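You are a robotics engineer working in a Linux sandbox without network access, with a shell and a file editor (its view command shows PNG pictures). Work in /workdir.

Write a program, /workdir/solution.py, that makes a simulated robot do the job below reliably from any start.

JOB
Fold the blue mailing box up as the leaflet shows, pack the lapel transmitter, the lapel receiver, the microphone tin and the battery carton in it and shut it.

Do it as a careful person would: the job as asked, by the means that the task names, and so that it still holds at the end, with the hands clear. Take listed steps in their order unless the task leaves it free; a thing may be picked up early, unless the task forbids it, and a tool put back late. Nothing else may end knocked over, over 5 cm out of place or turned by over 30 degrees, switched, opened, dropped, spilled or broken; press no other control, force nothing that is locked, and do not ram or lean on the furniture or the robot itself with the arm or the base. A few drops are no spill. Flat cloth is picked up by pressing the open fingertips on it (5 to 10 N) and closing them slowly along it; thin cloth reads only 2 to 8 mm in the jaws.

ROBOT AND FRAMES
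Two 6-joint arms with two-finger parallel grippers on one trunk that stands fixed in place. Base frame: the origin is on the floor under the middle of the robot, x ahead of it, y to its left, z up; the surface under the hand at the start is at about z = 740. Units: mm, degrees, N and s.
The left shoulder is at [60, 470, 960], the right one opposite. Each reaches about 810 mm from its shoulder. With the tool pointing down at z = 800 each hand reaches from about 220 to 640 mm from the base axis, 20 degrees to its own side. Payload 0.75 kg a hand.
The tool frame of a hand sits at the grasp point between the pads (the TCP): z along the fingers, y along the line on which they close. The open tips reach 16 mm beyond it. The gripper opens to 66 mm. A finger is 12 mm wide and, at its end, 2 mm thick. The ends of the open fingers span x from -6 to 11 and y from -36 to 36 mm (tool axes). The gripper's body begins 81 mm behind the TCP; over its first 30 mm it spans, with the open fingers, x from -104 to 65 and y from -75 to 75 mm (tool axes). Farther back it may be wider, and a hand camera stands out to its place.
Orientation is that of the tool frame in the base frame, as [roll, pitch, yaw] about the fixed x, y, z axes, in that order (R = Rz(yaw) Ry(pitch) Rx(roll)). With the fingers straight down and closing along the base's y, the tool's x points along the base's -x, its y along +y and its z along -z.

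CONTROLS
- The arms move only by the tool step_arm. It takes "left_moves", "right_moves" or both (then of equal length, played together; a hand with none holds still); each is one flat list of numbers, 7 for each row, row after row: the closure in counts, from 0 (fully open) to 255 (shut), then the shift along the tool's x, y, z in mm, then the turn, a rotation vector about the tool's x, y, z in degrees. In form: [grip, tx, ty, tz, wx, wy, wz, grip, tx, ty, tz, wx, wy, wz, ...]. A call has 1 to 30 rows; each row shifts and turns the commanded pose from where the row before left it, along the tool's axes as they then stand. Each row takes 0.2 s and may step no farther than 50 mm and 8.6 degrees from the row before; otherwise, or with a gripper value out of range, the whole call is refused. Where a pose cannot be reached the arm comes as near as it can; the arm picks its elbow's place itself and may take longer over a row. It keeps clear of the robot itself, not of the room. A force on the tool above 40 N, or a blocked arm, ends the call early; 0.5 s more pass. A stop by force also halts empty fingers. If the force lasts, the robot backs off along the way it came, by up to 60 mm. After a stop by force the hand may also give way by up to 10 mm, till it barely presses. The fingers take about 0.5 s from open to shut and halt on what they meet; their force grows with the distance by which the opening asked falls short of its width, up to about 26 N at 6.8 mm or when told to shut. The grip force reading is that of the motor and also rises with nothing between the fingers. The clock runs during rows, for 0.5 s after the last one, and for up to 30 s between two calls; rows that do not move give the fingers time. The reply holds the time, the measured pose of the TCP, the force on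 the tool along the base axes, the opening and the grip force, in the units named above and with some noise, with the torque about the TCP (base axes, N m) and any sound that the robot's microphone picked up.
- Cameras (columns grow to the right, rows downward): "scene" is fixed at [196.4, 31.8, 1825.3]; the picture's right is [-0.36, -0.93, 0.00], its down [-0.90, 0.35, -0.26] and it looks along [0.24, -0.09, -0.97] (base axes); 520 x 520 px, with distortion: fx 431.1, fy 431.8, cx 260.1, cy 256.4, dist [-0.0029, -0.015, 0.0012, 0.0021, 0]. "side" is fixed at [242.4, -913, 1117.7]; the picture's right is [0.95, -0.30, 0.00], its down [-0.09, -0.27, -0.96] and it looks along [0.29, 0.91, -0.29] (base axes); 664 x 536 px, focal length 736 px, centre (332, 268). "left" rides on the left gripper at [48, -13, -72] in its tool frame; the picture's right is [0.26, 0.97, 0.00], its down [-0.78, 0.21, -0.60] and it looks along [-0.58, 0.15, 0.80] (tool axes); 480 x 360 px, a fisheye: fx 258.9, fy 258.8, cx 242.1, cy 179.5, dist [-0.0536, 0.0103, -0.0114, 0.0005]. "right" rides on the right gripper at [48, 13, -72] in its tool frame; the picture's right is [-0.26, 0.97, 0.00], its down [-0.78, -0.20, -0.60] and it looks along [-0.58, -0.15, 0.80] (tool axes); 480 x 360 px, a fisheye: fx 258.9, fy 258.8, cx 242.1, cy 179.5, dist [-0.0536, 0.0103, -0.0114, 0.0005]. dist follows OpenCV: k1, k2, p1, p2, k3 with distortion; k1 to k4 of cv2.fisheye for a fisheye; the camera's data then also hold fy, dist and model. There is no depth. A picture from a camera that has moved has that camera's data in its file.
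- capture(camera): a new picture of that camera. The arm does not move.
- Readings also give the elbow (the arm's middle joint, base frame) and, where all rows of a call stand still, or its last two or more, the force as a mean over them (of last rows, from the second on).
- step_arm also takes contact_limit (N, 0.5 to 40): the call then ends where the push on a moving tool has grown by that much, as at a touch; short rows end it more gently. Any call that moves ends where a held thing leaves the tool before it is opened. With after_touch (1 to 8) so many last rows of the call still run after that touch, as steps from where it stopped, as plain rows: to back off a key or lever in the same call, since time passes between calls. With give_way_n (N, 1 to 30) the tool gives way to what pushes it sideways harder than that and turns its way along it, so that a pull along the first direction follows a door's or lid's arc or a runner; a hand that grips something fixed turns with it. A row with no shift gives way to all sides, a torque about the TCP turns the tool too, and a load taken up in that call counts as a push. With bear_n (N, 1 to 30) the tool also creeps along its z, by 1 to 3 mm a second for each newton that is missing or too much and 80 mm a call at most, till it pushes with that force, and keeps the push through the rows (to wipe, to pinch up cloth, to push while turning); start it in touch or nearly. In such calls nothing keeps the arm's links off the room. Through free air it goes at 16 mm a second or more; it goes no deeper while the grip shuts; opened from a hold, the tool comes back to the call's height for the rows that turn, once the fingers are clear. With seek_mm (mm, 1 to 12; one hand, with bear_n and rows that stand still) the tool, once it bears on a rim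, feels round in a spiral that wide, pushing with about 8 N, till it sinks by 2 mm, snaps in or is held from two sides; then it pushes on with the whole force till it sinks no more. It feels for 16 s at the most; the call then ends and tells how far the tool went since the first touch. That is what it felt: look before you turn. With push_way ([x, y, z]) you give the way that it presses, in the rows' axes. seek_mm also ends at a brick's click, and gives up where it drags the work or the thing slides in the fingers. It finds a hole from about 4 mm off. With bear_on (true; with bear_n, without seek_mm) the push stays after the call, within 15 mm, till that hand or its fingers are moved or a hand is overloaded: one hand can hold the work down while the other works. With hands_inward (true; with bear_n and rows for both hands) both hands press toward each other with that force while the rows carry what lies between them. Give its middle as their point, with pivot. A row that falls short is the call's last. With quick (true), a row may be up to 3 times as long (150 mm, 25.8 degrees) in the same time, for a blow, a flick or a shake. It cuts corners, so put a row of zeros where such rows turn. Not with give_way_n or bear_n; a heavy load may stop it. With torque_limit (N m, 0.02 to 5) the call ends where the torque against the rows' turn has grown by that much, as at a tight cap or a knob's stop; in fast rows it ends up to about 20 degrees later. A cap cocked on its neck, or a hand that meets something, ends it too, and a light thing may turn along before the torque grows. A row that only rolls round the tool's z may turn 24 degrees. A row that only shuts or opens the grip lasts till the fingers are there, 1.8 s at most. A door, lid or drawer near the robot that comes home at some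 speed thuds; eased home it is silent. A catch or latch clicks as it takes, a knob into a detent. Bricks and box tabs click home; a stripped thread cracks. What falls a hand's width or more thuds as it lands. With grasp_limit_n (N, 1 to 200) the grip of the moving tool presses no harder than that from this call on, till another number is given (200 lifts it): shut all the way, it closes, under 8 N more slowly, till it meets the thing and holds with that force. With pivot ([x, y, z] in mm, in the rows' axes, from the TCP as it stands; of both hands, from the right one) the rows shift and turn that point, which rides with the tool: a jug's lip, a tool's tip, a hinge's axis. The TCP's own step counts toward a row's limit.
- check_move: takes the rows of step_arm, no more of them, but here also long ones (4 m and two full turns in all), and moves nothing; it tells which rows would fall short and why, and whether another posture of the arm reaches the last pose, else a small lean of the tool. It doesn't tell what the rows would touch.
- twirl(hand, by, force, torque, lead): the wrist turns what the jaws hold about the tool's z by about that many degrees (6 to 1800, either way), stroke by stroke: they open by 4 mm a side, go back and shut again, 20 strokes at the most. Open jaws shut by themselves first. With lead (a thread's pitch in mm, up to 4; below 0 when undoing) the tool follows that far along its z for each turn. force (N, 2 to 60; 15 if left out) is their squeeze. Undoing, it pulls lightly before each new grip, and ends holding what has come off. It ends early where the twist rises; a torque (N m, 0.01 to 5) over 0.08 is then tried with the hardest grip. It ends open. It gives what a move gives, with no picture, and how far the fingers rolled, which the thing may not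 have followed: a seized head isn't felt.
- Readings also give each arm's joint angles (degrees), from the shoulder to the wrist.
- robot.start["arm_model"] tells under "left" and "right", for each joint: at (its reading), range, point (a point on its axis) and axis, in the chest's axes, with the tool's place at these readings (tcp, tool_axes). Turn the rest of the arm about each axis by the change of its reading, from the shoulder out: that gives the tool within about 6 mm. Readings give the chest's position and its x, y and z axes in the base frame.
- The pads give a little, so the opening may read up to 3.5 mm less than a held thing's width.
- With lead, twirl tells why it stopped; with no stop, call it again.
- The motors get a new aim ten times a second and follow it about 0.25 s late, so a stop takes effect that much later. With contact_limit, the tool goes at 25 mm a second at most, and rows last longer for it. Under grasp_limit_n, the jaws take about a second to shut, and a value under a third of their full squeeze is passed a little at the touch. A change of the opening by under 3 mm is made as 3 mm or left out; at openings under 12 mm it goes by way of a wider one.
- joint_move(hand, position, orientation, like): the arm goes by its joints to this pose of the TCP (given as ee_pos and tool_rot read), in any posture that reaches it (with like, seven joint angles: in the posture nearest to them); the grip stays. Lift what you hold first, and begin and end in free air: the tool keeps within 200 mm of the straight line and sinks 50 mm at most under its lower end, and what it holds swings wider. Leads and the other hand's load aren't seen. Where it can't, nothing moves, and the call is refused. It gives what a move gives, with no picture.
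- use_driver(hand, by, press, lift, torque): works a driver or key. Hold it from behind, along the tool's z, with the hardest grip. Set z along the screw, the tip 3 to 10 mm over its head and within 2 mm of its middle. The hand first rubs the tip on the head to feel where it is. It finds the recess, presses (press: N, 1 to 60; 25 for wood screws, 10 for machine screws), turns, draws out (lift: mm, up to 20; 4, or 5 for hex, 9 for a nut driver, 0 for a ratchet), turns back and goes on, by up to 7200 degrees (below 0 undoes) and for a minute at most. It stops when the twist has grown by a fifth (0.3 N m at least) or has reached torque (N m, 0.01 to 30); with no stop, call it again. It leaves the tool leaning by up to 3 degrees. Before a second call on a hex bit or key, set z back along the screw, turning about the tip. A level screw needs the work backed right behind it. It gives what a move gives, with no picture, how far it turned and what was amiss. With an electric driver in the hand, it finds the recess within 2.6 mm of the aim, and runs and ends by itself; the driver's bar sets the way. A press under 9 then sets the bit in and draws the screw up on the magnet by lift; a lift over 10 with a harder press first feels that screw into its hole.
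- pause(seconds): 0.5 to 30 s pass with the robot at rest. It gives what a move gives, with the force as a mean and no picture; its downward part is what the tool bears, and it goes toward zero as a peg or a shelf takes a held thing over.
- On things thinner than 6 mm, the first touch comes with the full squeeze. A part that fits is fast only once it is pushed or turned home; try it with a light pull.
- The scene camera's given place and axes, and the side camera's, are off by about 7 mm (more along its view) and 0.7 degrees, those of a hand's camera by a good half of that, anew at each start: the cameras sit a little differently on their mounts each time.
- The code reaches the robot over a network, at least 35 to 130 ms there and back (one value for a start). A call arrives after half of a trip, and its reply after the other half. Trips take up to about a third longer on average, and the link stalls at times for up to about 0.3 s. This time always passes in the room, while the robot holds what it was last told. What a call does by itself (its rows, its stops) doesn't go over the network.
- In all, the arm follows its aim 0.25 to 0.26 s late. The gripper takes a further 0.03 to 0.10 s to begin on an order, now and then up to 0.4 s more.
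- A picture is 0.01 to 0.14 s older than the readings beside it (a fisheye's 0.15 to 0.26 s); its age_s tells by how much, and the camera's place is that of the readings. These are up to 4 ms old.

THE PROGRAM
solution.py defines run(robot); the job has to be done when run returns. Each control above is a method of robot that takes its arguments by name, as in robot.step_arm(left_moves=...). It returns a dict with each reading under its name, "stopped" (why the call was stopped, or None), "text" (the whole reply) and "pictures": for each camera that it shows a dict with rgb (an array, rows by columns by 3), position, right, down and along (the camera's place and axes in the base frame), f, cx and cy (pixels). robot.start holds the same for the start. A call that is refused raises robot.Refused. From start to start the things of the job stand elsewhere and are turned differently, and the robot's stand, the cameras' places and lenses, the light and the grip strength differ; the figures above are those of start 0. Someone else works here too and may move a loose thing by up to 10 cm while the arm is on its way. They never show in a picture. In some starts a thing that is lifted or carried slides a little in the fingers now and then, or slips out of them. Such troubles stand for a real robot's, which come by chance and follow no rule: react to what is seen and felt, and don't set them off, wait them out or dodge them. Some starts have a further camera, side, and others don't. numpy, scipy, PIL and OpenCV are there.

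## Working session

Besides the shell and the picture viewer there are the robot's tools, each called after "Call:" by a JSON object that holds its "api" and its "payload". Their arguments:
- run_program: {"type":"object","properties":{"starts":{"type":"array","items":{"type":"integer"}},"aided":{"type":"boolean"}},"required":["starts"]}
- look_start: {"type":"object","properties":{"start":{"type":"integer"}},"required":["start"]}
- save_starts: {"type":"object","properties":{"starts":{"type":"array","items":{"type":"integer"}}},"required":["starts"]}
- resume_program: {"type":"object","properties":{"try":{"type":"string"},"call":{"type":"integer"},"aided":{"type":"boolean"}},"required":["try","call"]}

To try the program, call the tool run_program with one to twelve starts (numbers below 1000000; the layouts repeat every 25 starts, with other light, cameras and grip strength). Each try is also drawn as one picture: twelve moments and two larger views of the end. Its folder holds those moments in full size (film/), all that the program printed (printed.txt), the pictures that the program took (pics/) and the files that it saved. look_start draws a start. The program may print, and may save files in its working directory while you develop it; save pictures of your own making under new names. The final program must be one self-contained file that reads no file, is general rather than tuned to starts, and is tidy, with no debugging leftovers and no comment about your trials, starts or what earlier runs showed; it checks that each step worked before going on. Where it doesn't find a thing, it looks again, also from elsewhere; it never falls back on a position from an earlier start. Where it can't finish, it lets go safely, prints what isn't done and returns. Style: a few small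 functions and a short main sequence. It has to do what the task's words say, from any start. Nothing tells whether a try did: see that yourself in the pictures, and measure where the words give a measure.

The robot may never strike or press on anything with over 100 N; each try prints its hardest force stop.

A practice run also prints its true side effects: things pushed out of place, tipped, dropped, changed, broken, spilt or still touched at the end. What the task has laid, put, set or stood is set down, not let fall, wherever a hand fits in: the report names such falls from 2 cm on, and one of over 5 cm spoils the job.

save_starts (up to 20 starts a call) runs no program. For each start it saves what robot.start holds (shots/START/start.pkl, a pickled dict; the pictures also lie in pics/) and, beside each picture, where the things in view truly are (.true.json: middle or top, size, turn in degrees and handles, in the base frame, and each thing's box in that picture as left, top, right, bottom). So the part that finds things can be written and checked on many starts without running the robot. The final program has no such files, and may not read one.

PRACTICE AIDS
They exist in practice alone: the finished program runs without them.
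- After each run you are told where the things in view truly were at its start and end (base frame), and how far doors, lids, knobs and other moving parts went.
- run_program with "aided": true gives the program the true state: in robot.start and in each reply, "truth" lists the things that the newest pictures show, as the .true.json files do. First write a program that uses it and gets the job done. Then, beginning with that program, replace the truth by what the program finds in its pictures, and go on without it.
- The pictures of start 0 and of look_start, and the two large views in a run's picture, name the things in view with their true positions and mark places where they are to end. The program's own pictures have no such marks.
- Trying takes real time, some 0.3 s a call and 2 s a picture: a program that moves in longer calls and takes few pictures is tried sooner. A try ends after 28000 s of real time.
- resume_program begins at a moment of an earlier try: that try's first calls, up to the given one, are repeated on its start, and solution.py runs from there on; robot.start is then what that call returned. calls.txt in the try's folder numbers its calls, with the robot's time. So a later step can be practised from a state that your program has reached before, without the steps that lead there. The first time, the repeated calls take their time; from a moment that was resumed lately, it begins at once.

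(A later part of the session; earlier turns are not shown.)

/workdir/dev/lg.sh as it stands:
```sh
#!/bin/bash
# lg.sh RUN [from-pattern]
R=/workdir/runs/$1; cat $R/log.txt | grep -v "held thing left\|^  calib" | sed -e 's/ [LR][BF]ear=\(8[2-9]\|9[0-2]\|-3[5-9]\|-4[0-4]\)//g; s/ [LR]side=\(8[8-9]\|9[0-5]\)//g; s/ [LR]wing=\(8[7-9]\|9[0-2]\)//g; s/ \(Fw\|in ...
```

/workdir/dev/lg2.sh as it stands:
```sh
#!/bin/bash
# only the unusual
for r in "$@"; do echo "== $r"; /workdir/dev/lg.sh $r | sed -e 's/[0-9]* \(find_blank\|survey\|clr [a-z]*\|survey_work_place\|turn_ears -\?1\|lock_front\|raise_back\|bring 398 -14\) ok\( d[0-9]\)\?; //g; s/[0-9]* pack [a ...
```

Call:
{"api": "run_program", "payload": {"starts": [24,20,21,2,14,16], "aided": true}}

```text
start 24: the program ran to its end; ended at 1129 s after 501 calls; force stops 0; side effects: none; picture: runs/091_start24/film.png
truly, at the start (base frame, mm): blue mailing box middle [420.0, -53.0, 741.0], turned 5.0 degrees; lapel transmitter middle [496.0, -461.0, 750.0], turned -166.0 degrees; blue mailing box inside top [420.0, -52.0, 743.0], turned 5.0 degrees; lapel receiver middle [406.0, -351.0, 750.0], turned -98.0 degrees; microphone tin middle [652.0, 244.0, 749.0], turned 166.0 degrees; battery carton middle [534.0, 273.0, 748.0], turned -36.0 degrees; blue mailing box inner wall middle [434.0, -220.0, 741.0], turned to -0.0 degrees (shut 90.0, open 0.0); blue mailing box wall top middle [432.0, -191.0, 741.0], turned to -0.0 degrees (shut 90.0, open 0.0); blue mailing box front wall middle [429.0, -161.0, 741.0], turned to -0.0 degrees (shut 90.0, open 0.0); blue mailing box left front ear middle [301.0, -171.0, 741.0], turned to -0.0 degrees (shut 90.0, open 0.0); blue mailing box right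 front ear middle [557.0, -150.0, 741.0], turned to -0.0 degrees (shut 90.0, open 0.0); blue mailing box left side middle [292.0, -64.0, 741.0], turned to 0.0 degrees (shut 90.0, open 0.0); blue mailing box right side middle [548.0, -42.0, 741.0], turned to 0.0 degrees (shut 90.0, open 0.0); blue mailing box back wall middle [411.0, 55.0, 741.0], turned to -0.0 degrees (shut 90.0, open 0.0); blue mailing box left back ear middle [283.0, 43.0, 741.0], turned to 0.0 degrees (shut 90.0, open 0.0)
truly, at the end (base frame, mm): blue mailing box middle [415.0, -31.0, 741.0], turned 0.0 degrees; lapel transmitter middle [458.0, -55.0, 753.0], turned -88.0 degrees; blue mailing box inside top [415.0, -30.0, 743.0], turned 0.0 degrees; lapel receiver middle [373.0, -56.0, 753.0], turned -92.0 degrees; microphone tin middle [452.0, 6.0, 752.0], turned 98.0 degrees; battery carton middle [372.0, 0.0, 751.0], turned -91.0 degrees; blue mailing box left front ear middle [342.0, -109.0, 768.0], turned to 89.6 degrees (shut 90.0, open 0.0); blue mailing box wall top middle [414.0, -110.0, 795.0], turned to 88.9 degrees (shut 90.0, open 0.0); blue mailing box front wall middle [414.0, -113.0, 768.0], turned to 89.5 degrees (shut 90.0, open 0.0); blue mailing box inner wall middle [414.0, -106.0, 769.0], turned to 90.3 degrees (shut 90.0, open 0.0); blue mailing box lid flap middle [414.0, -101.0, 766.0], turned to 85.2 degrees (shut 90.0, open 0.0)
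truly, parts that move: blue mailing box inner wall turns from 90 (shut) to 0 (open) degrees: -0 at the start, -0 to 109.6 on the way, 90.3 at the end; blue mailing box wall top turns from 90 (shut) to 0 (open) degrees: -0 at the start, -0 to 97.5 on the way, 88.9 at the end; blue mailing box front wall turns from 90 (shut) to 0 (open) degrees: -0 at the start, -0 to 90.5 on the way, 89.5 at the end; blue mailing box left front ear turns from 90 (shut) to 0 (open) degrees: -0 at the start, -69.3 to 152.4 on the way, 89.6 at the end; blue mailing box right front ear turns from 90 (shut) to 0 (open) degrees: -0 at the start, -67.1 to 148.1 on the way, 89.6 at the end; blue mailing box left side turns from 90 (shut) to 0 (open) degrees: 0 at the start, 0 to 158.1 on the way, 89.9 at the end; blue mailing box right side turns from 90 (shut) to 0 (open) degrees: 0 at the start, 0 to 159.2 on the way, 89.8 at the end; blue mailing box back wall turns from 90 (shut) to 0 (open) degrees: -0 at the start, -0.2 to 90.5 on the way, 87.8 at the end

start 20: the program ran to its end; ended at 1182 s after 523 calls; force stops 0; side effects: none; picture: runs/091_start20/film.png
truly, at the start (base frame, mm): blue mailing box middle [387.0, -3.0, 741.0], turned -12.0 degrees; lapel transmitter middle [469.0, -381.0, 750.0], turned 83.0 degrees; blue mailing box inside top [388.0, -1.0, 743.0], turned -12.0 degrees; lapel receiver middle [306.0, -387.0, 750.0], turned 83.0 degrees; microphone tin middle [625.0, 282.0, 749.0], turned -61.0 degrees; battery carton middle [307.0, 420.0, 748.0], turned 77.0 degrees; blue mailing box wall top middle [358.0, -138.0, 741.0], turned to -0.0 degrees (shut 90.0, open 0.0); blue mailing box inner wall middle [352.0, -167.0, 741.0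], turned to -0.0 degrees (shut 90.0, open 0.0); blue mailing box left back ear middle [285.0, 129.0, 741.0], turned to 0.0 degrees (shut 90.0, open 0.0); blue mailing box front wall middle [365.0, -109.0, 741.0], turned to -0.0 degrees (shut 90.0, open 0.0); blue mailing box left lid wing middle [318.0, 231.0, 741.0], turned to 0.0 degrees (shut 90.0, open 0.0); blue mailing box left front ear middle [240.0, -81.0, 741.0], turned to -0.0 degrees (shut 90.0, open 0.0); blue mailing box back wall middle [410.0, 103.0, 741.0], turned to -0.0 degrees (shut 90.0, open 0.0); blue mailing box lid middle [432.0, 204.0, 741.0], turned to 0.0 degrees (shut 90.0, open 0.0); blue mailing box left side middle [262.0, 24.0, 741.0], turned to 0.0 degrees (shut 90.0, open 0.0); blue mailing box right front ear middle [490.0, -135.0, 741.0], turned to -0.0 degrees (shut 90.0, open 0.0)
truly, at the end (base frame, mm): blue mailing box middle [411.0, -21.0, 741.0], turned 0.0 degrees; lapel transmitter middle [448.0, -45.0, 753.0], turned 91.0 degrees; blue mailing box inside top [411.0, -19.0, 743.0], turned 0.0 degrees; lapel receiver middle [363.0, -46.0, 753.0], turned 89.0 degrees; microphone tin middle [447.0, 12.0, 752.0], turned -133.0 degrees; battery carton middle [367.0, 10.0, 751.0], turned 89.0 degrees; blue mailing box left front ear middle [339.0, -99.0, 768.0], turned to 89.6 degrees (shut 90.0, open 0.0); blue mailing box wall top middle [411.0, -100.0, 795.0], turned to 89.6 degrees (shut 90.0, open 0.0); blue mailing box front wall middle [411.0, -103.0, 768.0], turned to 89.5 degrees (shut 90.0, open 0.0); blue mailing box inner wall middle [411.0, -96.0, 768.0], turned to 89.6 degrees (shut 90.0, open 0.0); blue mailing box lid flap middle [411.0, -91.0, 766.0], turned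 to 85.1 degrees (shut 90.0, open 0.0)
truly, parts that move: blue mailing box wall top turns from 90 (shut) to 0 (open) degrees: -0 at the start, -0 to 97 on the way, 89.6 at the end; blue mailing box inner wall turns from 90 (shut) to 0 (open) degrees: -0 at the start, -0 to 105.2 on the way, 89.6 at the end; blue mailing box left back ear turns from 90 (shut) to 0 (open) degrees: 0 at the start, -71.8 to 152.6 on the way, 89.5 at the end; blue mailing box front wall turns from 90 (shut) to 0 (open) degrees: -0 at the start, -0 to 90.5 on the way, 89.5 at the end; blue mailing box left lid wing turns from 90 (shut) to 0 (open) degrees: 0 at the start, 0 to 147.2 on the way, 88.1 at the end; blue mailing box left front ear turns from 90 (shut) to 0 (open) degrees: -0 at the start, -71.8 to 153.4 on the way, 89.6 at the end; blue mailing box back wall turns from 90 (shut) to 0 (open) degrees: -0 at the start, -0.1 to 88.9 on the way, 87.7 at the end; blue mailing box lid turns from 90 (shut) to 0 (open) degrees: 0 at the start, -0.4 to 94.7 on the way, 94.7 at the end

start 21: the program ran to its end; ended at 1179 s after 530 calls; force stops 0; side effects: none; picture: runs/091_start21/film.png
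truly, at the start (base frame, mm): blue mailing box middle [417.0, -71.0, 741.0], turned -10.0 degrees; lapel transmitter middle [543.0, -464.0, 750.0], turned -22.0 degrees; blue mailing box inside top [417.0, -69.0, 743.0], turned -10.0 degrees; lapel receiver middle [383.0, -479.0, 750.0], turned -144.0 degrees; microphone tin middle [646.0, 277.0, 749.0], turned -33.0 degrees; battery carton middle [352.0, 304.0, 748.0], turned 107.0 degrees; blue mailing box left back ear middle [310.0, 58.0, 741.0], turned to 0.0 degrees (shut 90.0, open 0.0); blue mailing box left lid wing middle [340.0, 162.0, 741.0], turned to 0.0 degrees (shut 90.0, open 0.0); blue mailing box back wall middle [436.0, 36.0, 741.0], turned to -0.0 degrees (shut 90.0, open 0.0); blue mailing box lid middle [454.0, 137.0, 741.0], turned to 0.0 degrees (shut 90.0, open 0.0); blue mailing box left side middle [290.0, -48.0, 741.0], turned to 0.0 degrees (shut 90.0, open 0.0); blue mailing box lid flap middle [472.0, 234.0, 741.0], turned to 0.0 degrees (shut 90.0, open 0.0); blue mailing box inner wall middle [387.0, -235.0, 741.0], turned to -0.0 degrees (shut 90.0, open 0.0); blue mailing box wall top middle [392.0, -207.0, 741.0], turned to -0.0 degrees (shut 90.0, open 0.0); blue mailing box front wall middle [397.0, -177.0, 741.0], turned to -0.0 degrees (shut 90.0, open 0.0); blue mailing box right back ear middle [562.0, 12.0, 741.0], turned to 0.0 degrees (shut 90.0, open 0.0)
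truly, at the end (base frame, mm): blue mailing box middle [414.0, -22.0, 741.0], turned 0.0 degrees; lapel transmitter middle [463.0, -47.0, 753.0], turned -91.0 degrees; blue mailing box inside top [414.0, -21.0, 743.0], turned 0.0 degrees; lapel receiver middle [371.0, -47.0, 753.0], turned -90.0 degrees; microphone tin middle [451.0, 11.0, 752.0], turned -98.0 degrees; battery carton middle [367.0, 7.0, 751.0], turned 91.0 degrees; blue mailing box left front ear middle [342.0, -101.0, 768.0], turned to 89.6 degrees (shut 90.0, open 0.0); blue mailing box wall top middle [414.0, -101.0, 795.0], turned to 89.4 degrees (shut 90.0, open 0.0); blue mailing box front wall middle [414.0, -104.0, 768.0], turned to 89.5 degrees (shut 90.0, open 0.0); blue mailing box inner wall middle [414.0, -97.0, 769.0], turned to 89.8 degrees (shut 90.0, open 0.0); blue mailing box lid flap middle [414.0, -93.0, 766.0], turned to 85.2 degrees (shut 90.0, open 0.0)
truly, parts that move: blue mailing box left back ear turns from 90 (shut) to 0 (open) degrees: 0 at the start, -73.5 to 155.1 on the way, 89.5 at the end; blue mailing box left lid wing turns from 90 (shut) to 0 (open) degrees: 0 at the start, 0 to 146.3 on the way, 88.1 at the end; blue mailing box back wall turns from 90 (shut) to 0 (open) degrees: -0 at the start, -0.2 to 90.5 on the way, 88 at the end; blue mailing box lid turns from 90 (shut) to 0 (open) degrees: 0 at the start, -0.2 to 94.6 on the way, 94.6 at the end; blue mailing box left side turns from 90 (shut) to 0 (open) degrees: 0 at the start, 0 to 159.3 on the way, 89.9 at the end; blue mailing box lid flap turns from 90 (shut) to 0 (open) degrees: 0 at the start, 0 to 121.5 on the way, 85.2 at the end; blue mailing box inner wall turns from 90 (shut) to 0 (open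) degrees: -0 at the start, -0 to 109.9 on the way, 89.8 at the end; blue mailing box wall top turns from 90 (shut) to 0 (open) degrees: -0 at the start, -0 to 97.8 on the way, 89.4 at the end

start 2: the program ran to its end; ended at 1158 s after 507 calls; force stops 0; side effects: none; picture: runs/091_start2/film.png
truly, at the start (base frame, mm): blue mailing box middle [450.0, 104.0, 741.0], turned 3.0 degrees; lapel transmitter middle [385.0, -352.0, 750.0], turned 41.0 degrees; blue mailing box inside top [450.0, 105.0, 743.0], turned 3.0 degrees; lapel receiver middle [537.0, -336.0, 750.0], turned -178.0 degrees; microphone tin middle [277.0, 434.0, 749.0], turned 39.0 degrees; battery carton middle [424.0, 506.0, 748.0], turned 158.0 degrees; blue mailing box left back ear middle [316.0, 203.0, 741.0], turned to 0.0 degrees (shut 90.0, open 0.0); blue mailing box back wall middle [443.0, 212.0, 741.0], turned to -0.0 degrees (shut 90.0, open 0.0); blue mailing box left lid wing middle [320.0, 311.0, 741.0], turned to 0.0 degrees (shut 90.0, open 0.0); blue mailing box lid middle [437.0, 315.0, 741.0], turned to 0.0 degrees (shut 90.0, open 0.0); blue mailing box left side middle [322.0, 96.0, 741.0], turned to 0.0 degrees (shut 90.0, open 0.0); blue mailing box left front ear middle [329.0, -11.0, 741.0], turned to -0.0 degrees (shut 90.0, open 0.0); blue mailing box lid flap middle [431.0, 413.0, 741.0], turned to 0.0 degrees (shut 90.0, open 0.0); blue mailing box right back ear middle [571.0, 219.0, 741.0], turned to 0.0 degrees (shut 90.0, open 0.0); blue mailing box right lid wing middle [554.0, 325.0, 741.0], turned to 0.0 degrees (shut 90.0, open 0.0); blue mailing box front wall middle [456.0, -4.0, 741.0], turned to -0.0 degrees (shut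 90.0, open 0.0)
truly, at the end (base frame, mm): blue mailing box middle [405.0, -19.0, 741.0], turned -2.0 degrees; lapel transmitter middle [441.0, -43.0, 753.0], turned 88.0 degrees; blue mailing box inside top [405.0, -17.0, 743.0], turned -2.0 degrees; lapel receiver middle [356.0, -40.0, 753.0], turned 88.0 degrees; microphone tin middle [445.0, 19.0, 752.0], turned -44.0 degrees; battery carton middle [362.0, 13.0, 751.0], turned 87.0 degrees; blue mailing box left front ear middle [330.0, -95.0, 768.0], turned to 89.6 degrees (shut 90.0, open 0.0); blue mailing box wall top middle [402.0, -97.0, 795.0], turned to 89.3 degrees (shut 90.0, open 0.0); blue mailing box front wall middle [402.0, -101.0, 768.0], turned to 89.5 degrees (shut 90.0, open 0.0); blue mailing box inner wall middle [402.0, -94.0, 769.0], turned to 90.0 degrees (shut 90.0, open 0.0); blue mailing box lid flap middle [402.0, -89.0, 766.0], turned to 85.5 degrees (shut 90.0, open 0.0); blue mailing box left back ear middle [336.0, 62.0, 768.0], turned to 89.5 degrees (shut 90.0, open 0.0)
truly, parts that move: blue mailing box left back ear turns from 90 (shut) to 0 (open) degrees: 0 at the start, -71.2 to 155.7 on the way, 89.5 at the end; blue mailing box back wall turns from 90 (shut) to 0 (open) degrees: -0 at the start, -0.2 to 90.5 on the way, 88.3 at the end; blue mailing box left lid wing turns from 90 (shut) to 0 (open) degrees: 0 at the start, 0 to 147.3 on the way, 88.1 at the end; blue mailing box lid turns from 90 (shut) to 0 (open) degrees: 0 at the start, -1 to 94.3 on the way, 94.3 at the end; blue mailing box left side turns from 90 (shut) to 0 (open) degrees: 0 at the start, 0 to 158.7 on the way, 89.7 at the end; blue mailing box left front ear turns from 90 (shut) to 0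 (open) degrees: -0 at the start, -71.2 to 148.2 on the way, 89.6 at the end; blue mailing box lid flap turns from 90 (shut) to 0 (open) degrees: 0 at the start, 0 to 120.1 on the way, 85.5 at the end; blue mailing box right back ear turns from 90 (shut) to 0 (open) degrees: 0 at the start, -71.4 to 147.5 on the way, 89.5 at the end

start 14: the program ran to its end; ended at 159 s after 90 calls; force stops 0; side effects: none; picture: runs/091_start14/film.png
truly, at the start (base frame, mm): blue mailing box middle [468.0, 45.0, 741.0], turned -178.0 degrees; lapel transmitter middle [453.0, -394.0, 750.0], turned -91.0 degrees; blue mailing box inside top [468.0, 43.0, 743.0], turned -178.0 degrees; lapel receiver middle [513.0, -314.0, 750.0], turned -76.0 degrees; microphone tin middle [589.0, 347.0, 749.0], turned 150.0 degrees; battery carton middle [370.0, 361.0, 748.0], turned 123.0 degrees; blue mailing box right lid wing middle [358.0, -174.0, 741.0], turned to 0.0 degrees (shut 90.0, open 0.0); blue mailing box right front ear middle [336.0, 147.0, 741.0], turned to -0.0 degrees (shut 90.0, open 0.0); blue mailing box right back ear middle [344.0, -68.0, 741.0], turned to 0.0 degrees (shut 90.0, open 0.0); blue mailing box right side middle [339.0, 40.0, 741.0], turned to 0.0 degrees (shut 90.0, open 0.0); blue mailing box front wall middle [463.0, 153.0, 741.0], turned to -0.0 degrees (shut 90.0, open 0.0); blue mailing box lid middle [475.0, -166.0, 741.0], turned to 0.0 degrees (shut 90.0, open 0.0); blue mailing box wall top middle [462.0, 183.0, 741.0], turned to -0.0 degrees (shut 90.0, open 0.0); blue mailing box inner wall middle [461.0, 212.0, 741.0], turned to -0.0 degrees (shut 90.0, open 0.0); blue mailing box back wall middle [472.0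, -63.0, 741.0], turned to -0.0 degrees (shut 90.0, open 0.0); blue mailing box lid flap middle [479.0, -265.0, 741.0], turned to 0.0 degrees (shut 90.0, open 0.0)
truly, at the end (base frame, mm): blue mailing box middle [467.0, 46.0, 742.0], turned -178.0 degrees; lapel transmitter middle [388.0, -444.0, 750.0], turned -85.0 degrees; blue mailing box inside top [467.0, 44.0, 743.0], turned -178.0 degrees; lapel receiver middle [485.0, -445.0, 750.0], turned -87.0 degrees; microphone tin middle [589.0, 347.0, 749.0], turned 150.0 degrees; battery carton middle [370.0, 361.0, 748.0], turned 123.0 degrees; blue mailing box inner wall middle [461.0, 213.0, 742.0], turned to 0.0 degrees (shut 90.0, open 0.0); blue mailing box wall top middle [462.0, 184.0, 742.0], turned to -0.0 degrees (shut 90.0, open 0.0); blue mailing box left front ear middle [591.0, 158.0, 741.0], turned to 0.0 degrees (shut 90.0, open 0.0); blue mailing box front wall middle [463.0, 154.0, 742.0], turned to 0.0 degrees (shut 90.0, open 0.0); blue mailing box right front ear middle [335.0, 148.0, 741.0], turned to 0.0 degrees (shut 90.0, open 0.0); blue mailing box left side middle [595.0, 51.0, 742.0], turned to 0.0 degrees (shut 90.0, open 0.0); masking tape middle [830.0, 520.0, 752.0], turned -90.0 degrees; blue mailing box lid flap middle [479.0, -264.0, 741.0], turned to -0.0 degrees (shut 90.0, open 0.0); blue mailing box right lid wing middle [358.0, -173.0, 741.0], turned to 0.0 degrees (shut 90.0, open 0.0); blue mailing box right side middle [339.0, 41.0, 742.0], turned to -0.0 degrees (shut 90.0, open 0.0)
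truly, parts that move: blue mailing box right lid wing turns from 90 (shut) to 0 (open) degrees: 0 at the start, 0 to 0 on the way, 0 at the end; blue mailing box right front ear turns from 90 (shut) to 0 (open) degrees: -0 at the start, -0 to -0 on the way, 0 at the end; blue mailing box right back ear turns from 90 (shut) to 0 (open) degrees: 0 at the start, 0 to 0 on the way, 0 at the end; blue mailing box right side turns from 90 (shut) to 0 (open) degrees: 0 at the start, 0 to 0 on the way, -0 at the end; blue mailing box front wall turns from 90 (shut) to 0 (open) degrees: -0 at the start, -0 to -0 on the way, 0 at the end; blue mailing box lid turns from 90 (shut) to 0 (open) degrees: 0 at the start, 0 to 0 on the way, 0 at the end; blue mailing box wall top turns from 90 (shut) to 0 (open) degrees: -0 at the start, -0 to -0 on the way, -0 at the end; blue mailing box inner wall turns from 90 (shut) to 0 (open) degrees: -0 at the start, -0 to -0 on the way, 0 at the end
Stopped: a pose was out of reach. Not done: make room for folding, survey the work place, raise the sides, turn the ears in, roll the front wall in, lock its tabs, fold the back wall up, fold the lid's wings, fold the lid's flap, set the box ready for packing, pack the lapel transmitter, pack the lapel receiver, pack the microphone tin, pack the battery carton, shut the lid.

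start 16: the program ran to its end; ended at 1105 s after 488 calls; force stops 0; side effects: none; picture: runs/091_start16/film.png
truly, at the start (base frame, mm): blue mailing box middle [479.0, 66.0, 741.0], turned 164.0 degrees; lapel transmitter middle [566.0, -394.0, 750.0], turned -9.0 degrees; blue mailing box inside top [479.0, 65.0, 743.0], turned 164.0 degrees; lapel receiver middle [376.0, -395.0, 750.0], turned -72.0 degrees; microphone tin middle [324.0, 358.0, 749.0], turned -9.0 degrees; battery carton middle [590.0, 309.0, 748.0], turned 67.0 degrees; blue mailing box right front ear middle [387.0, 206.0, 741.0], turned to -0.0 degrees (shut 90.0, open 0.0); blue mailing box right side middle [356.0, 103.0, 741.0], turned to 0.0 degrees (shut 90.0, open 0.0); blue mailing box front wall middle [510.0, 170.0, 741.0], turned to -0.0 degrees (shut 90.0, open 0.0); blue mailing box wall top middle [518.0, 199.0, 741.0], turned to -0.0 degrees (shut 90.0, open 0.0); blue mailing box inner wall middle [527.0, 227.0, 741.0], turned to -0.0 degrees (shut 90.0, open 0.0); blue mailing box right back ear middle [326.0, 0.0, 741.0], turned to 0.0 degrees (shut 90.0, open 0.0); blue mailing box right lid wing middle [306.0, -106.0, 741.0], turned to 0.0 degrees (shut 90.0, open 0.0); blue mailing box lid flap middle [392.0, -231.0, 741.0], turned to 0.0 degrees (shut 90.0, open 0.0); blue mailing box lid middle [419.0, -136.0, 741.0], turned to 0.0 degrees (shut 90.0, open 0.0); blue mailing box back wall middle [449.0, -37.0, 741.0], turned to -0.0 degrees (shut 90.0, open 0.0)
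truly, at the end (base frame, mm): blue mailing box middle [406.0, 6.0, 741.0], turned 179.0 degrees; lapel transmitter middle [448.0, -18.0, 753.0], turned -92.0 degrees; blue mailing box inside top [406.0, 5.0, 743.0], turned 179.0 degrees; lapel receiver middle [454.0, -18.0, 773.0], turned -93.0 degrees; microphone tin middle [386.0, 438.0, 749.0], turned 9.0 degrees; battery carton middle [530.0, 438.0, 748.0], turned 85.0 degrees; blue mailing box lid flap middle [400.0, -293.0, 763.0], turned to 58.8 degrees (shut 90.0, open 0.0); blue mailing box right lid wing middle [304.0, -206.0, 764.0], turned to 87.9 degrees (shut 90.0, open 0.0); blue mailing box lid middle [402.0, -205.0, 743.0], turned to -0.4 degrees (shut 90.0, open 0.0); blue mailing box left lid wing middle [499.0, -210.0, 764.0], turned to 88.8 degrees (shut 90.0, open 0.0); blue mailing box right front ear middle [335.0, 86.0, 768.0], turned to 89.6 degrees (shut 90.0, open 0.0); blue mailing box wall top middle [408.0, 85.0, 795.0], turned to 89.0 degrees (shut 90.0, open 0.0); blue mailing box front wall middle [408.0, 88.0, 768.0], turned to 89.5 degrees (shut 90.0, open 0.0); blue mailing box right back ear middle [332.0, -73.0, 768.0], turned to 85.6 degrees (shut 90.0, open 0.0); blue mailing box inner wall middle [408.0, 81.0, 769.0], turned to 90.2 degrees (shut 90.0, open 0.0); blue mailing box back wall middle [404.0, -102.0, 742.0], turned to 0.9 degrees (shut 90.0, open 0.0)
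truly, parts that move: blue mailing box right front ear turns from 90 (shut) to 0 (open) degrees: -0 at the start, -67.8 to 153.5 on the way, 89.6 at the end; blue mailing box right side turns from 90 (shut) to 0 (open) degrees: 0 at the start, 0 to 157.7 on the way, 89.9 at the end; blue mailing box front wall turns from 90 (shut) to 0 (open) degrees: -0 at the start, -0 to 90.5 on the way, 89.5 at the end; blue mailing box wall top turns from 90 (shut) to 0 (open) degrees: -0 at the start, -0 to 97.7 on the way, 89 at the end; blue mailing box inner wall turns from 90 (shut) to 0 (open) degrees: -0 at the start, -0 to 109.7 on the way, 90.2 at the end; blue mailing box right back ear turns from 90 (shut) to 0 (open) degrees: 0 at the start, -67.8 to 151.6 on the way, 85.6 at the end; blue mailing box right lid wing turns from 90 (shut) to 0 (open) degrees: 0 at the start, 0 to 148.4 on the way, 87.9 at the end; blue mailing box lid flap turns from 90 (shut) to 0 (open) degrees: 0 at the start, 0 to 120.9 on the way, 58.8 at the end
Stopped: the lapel receiver is not where it was seen. Not done: pack the lapel receiver, pack the microphone tin, pack the battery carton, shut the lid.
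```

```bash
cd /workdir; dev/lg2.sh 091_start{24,20,21,2,14,16} | sed 's/spot [a-z]* [a-z]* 0.[6-9][0-9] \[[^]]*\] err \[[^]]*\]; //g'
```

```text
== 091_start24
60 clr carton; ok; 106 side 1 ok L9; 141 side -1 ok L4; 175 turn_ears -1 ok  Lside=87 Rside=87; 218 roll_front; 268 click; ok; 301 wing 1 ok L8; 339 wing -1 ok L6; 375 flap ok L5  flap=60; 402 bring 398 -14 ok  flap=60; [-3 -3] [-1 -4] [-6 -1] [-3 -3] 465 shut; 486 t 90 67 103; 488 t 90 70 104; 490 t 88 80 102; ok  flap=85; 
== 091_start20
89 side 1 ok L9; 124 side -1 ok L6; 203 roll_front; 242 click; ok; 284 wing 1 ok L8; 327 wing -1; covered wing- 1; TROUBLE 363 the wing has not stayed folded') [422, -127] 0 Lwing=6; 367 wing -1 ok L6 L5; 397 flap ok L5; [-8 -3] [-7 -3] [-6 -5] [-4 -3] 487 shut; 508 t 88 75 106; 510 t 87 79 105; 512 t 87 83 104; ok  flap=85; 
== 091_start21
36 clr receiver; spot scene receiver 0.51 NOT FOUND; nf ok; 55 clr carton; TROUBLE 60 the carton is not in the fingers') [417, -71] -10; 64 clr carton; spot left carton 0.56 [445 335 21] err [0 -3 4]; ok; 115 side 1 ok L9; 155 side -1 ok L6; 191 turn_ears -1 ok  Rside=87; 234 roll_front; 281 click; ok; 314 wing 1 ok L8; 352 wing -1 ok L5; 387 flap ok L4  flap=60; [4 -3] 432 pack receiver; spot scene receiver 0.51 NOT FOUND; nf off [-2 -2]; ok; 451 pack tin; TROUBLE 460 the tin is not in the fingers') [407, -18] 1; [-5 -5] [-6 -3] 494 shut; 515 t 90 73 103; 517 t 88 79 101; 519 t 87 82 99; ok  flap=85; 
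== 091_start2
34 clr transmitter; ok; 47 clr receiver; ok; 60 clr carton; spot scene carton 0.46 NOT FOUND; ok; 104 side 1 ok L9; 144 side -1 ok L5; 179 turn_ears -1 ok  Rside=87; 222 roll_front; 270 click; ok; 303 wing 1 ok L10; 343 wing -1 ok L6; 379 flap ok L4; 416 pack transmitter; off [-8 -1]; ok; 429 pack receiver; off [-8 1]; ok; [-3 1] 455 pack carton; spot scene carton 0.49 NOT FOUND; off [-3 -2]; ok; 471 shut; 492 t 90 67 107; 494 t 89 76 109; 496 t 88 80 110; ok  flap=86; 
== 091_start14
59 clr tin; 63 {'left hand out of reach, approached as far as the arm can': "row 2 (row 2: the arm can't take that pose from None; TROUBLE 63 a pose was out of reach') [467, 46] -178; 64 {'left hand out of reach, approached as far as the arm can': "row 4 (row 4: the arm can't take that pose from None; 65 {'left hand out of reach, approached as far as the arm can': "row 4 (row 4: the arm can't take that pose from None; 66 {'left hand out of reach, approached as far as the arm can': "row 4 (row 4: the arm can't take that pose from None; 68 clr tin; 75 {'left hand out of reach, approached as far as the arm can': "row 1 (row 1: the arm can't take that pose from None; TROUBLE 75 a pose was out of reach') [467, 46] -178; 81 clr tin; 85 {'left hand out of reach, approached as far as the arm can': "row 2 (row 2: the arm can't take that pose from None; TROUBLE 85 a pose was out of reach') [467, 46] -178; 86 {'left hand out of reach, approached as far as the arm can': "row 4 (row 4: the arm can't take that pose from None; 87 {'left hand out of reach, approached as far as the arm can': "row 4 (row 4: the arm can't take that pose from None; 88 {'left hand out of reach, approached as far as the arm can': "row 5 (row 5: the arm can't take that pose from None; 
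Stopped: a pose was out of reach Not done: make room for folding, survey the work place, raise the sides, turn the ears in, roll the front wall in, lock its tabs, fold the back wall up, fold the lid's wings, fold the lid's flap, set the box ready for packing, pack the lapel transmitter, pack the lapel receiver, pack the microphone tin, pack the battery carton, shut the lid.
== 091_start16
47 clr receiver; ok; 122 side 1 ok L8; 166 side -1 ok L5; 201 turn_ears -1 ok  Rside=87; 244 roll_front; 295 click; ok; 328 wing 1 ok L8; 366 wing -1 ok L5; 401 flap ok L4  flap=60; 443 pack transmitter; off [-3 5]; ok; 456 pack receiver; TROUBLE 464 the receiver is not where it was seen') [406, 6] 179; 468 pack receiver; spot right receiver 0.47 NOT FOUND; TROUBLE 474 the receiver is not where it was seen') [406, 6] 179; 478 pack receiver; spot right receiver 0.47 NOT FOUND; TROUBLE 484 the receiver is not where it was seen') [406, 6] 179; 
Stopped: the lapel receiver is not where it was seen Not done: pack the lapel receiver, pack the microphone tin, pack the battery carton, shut the lid.
```

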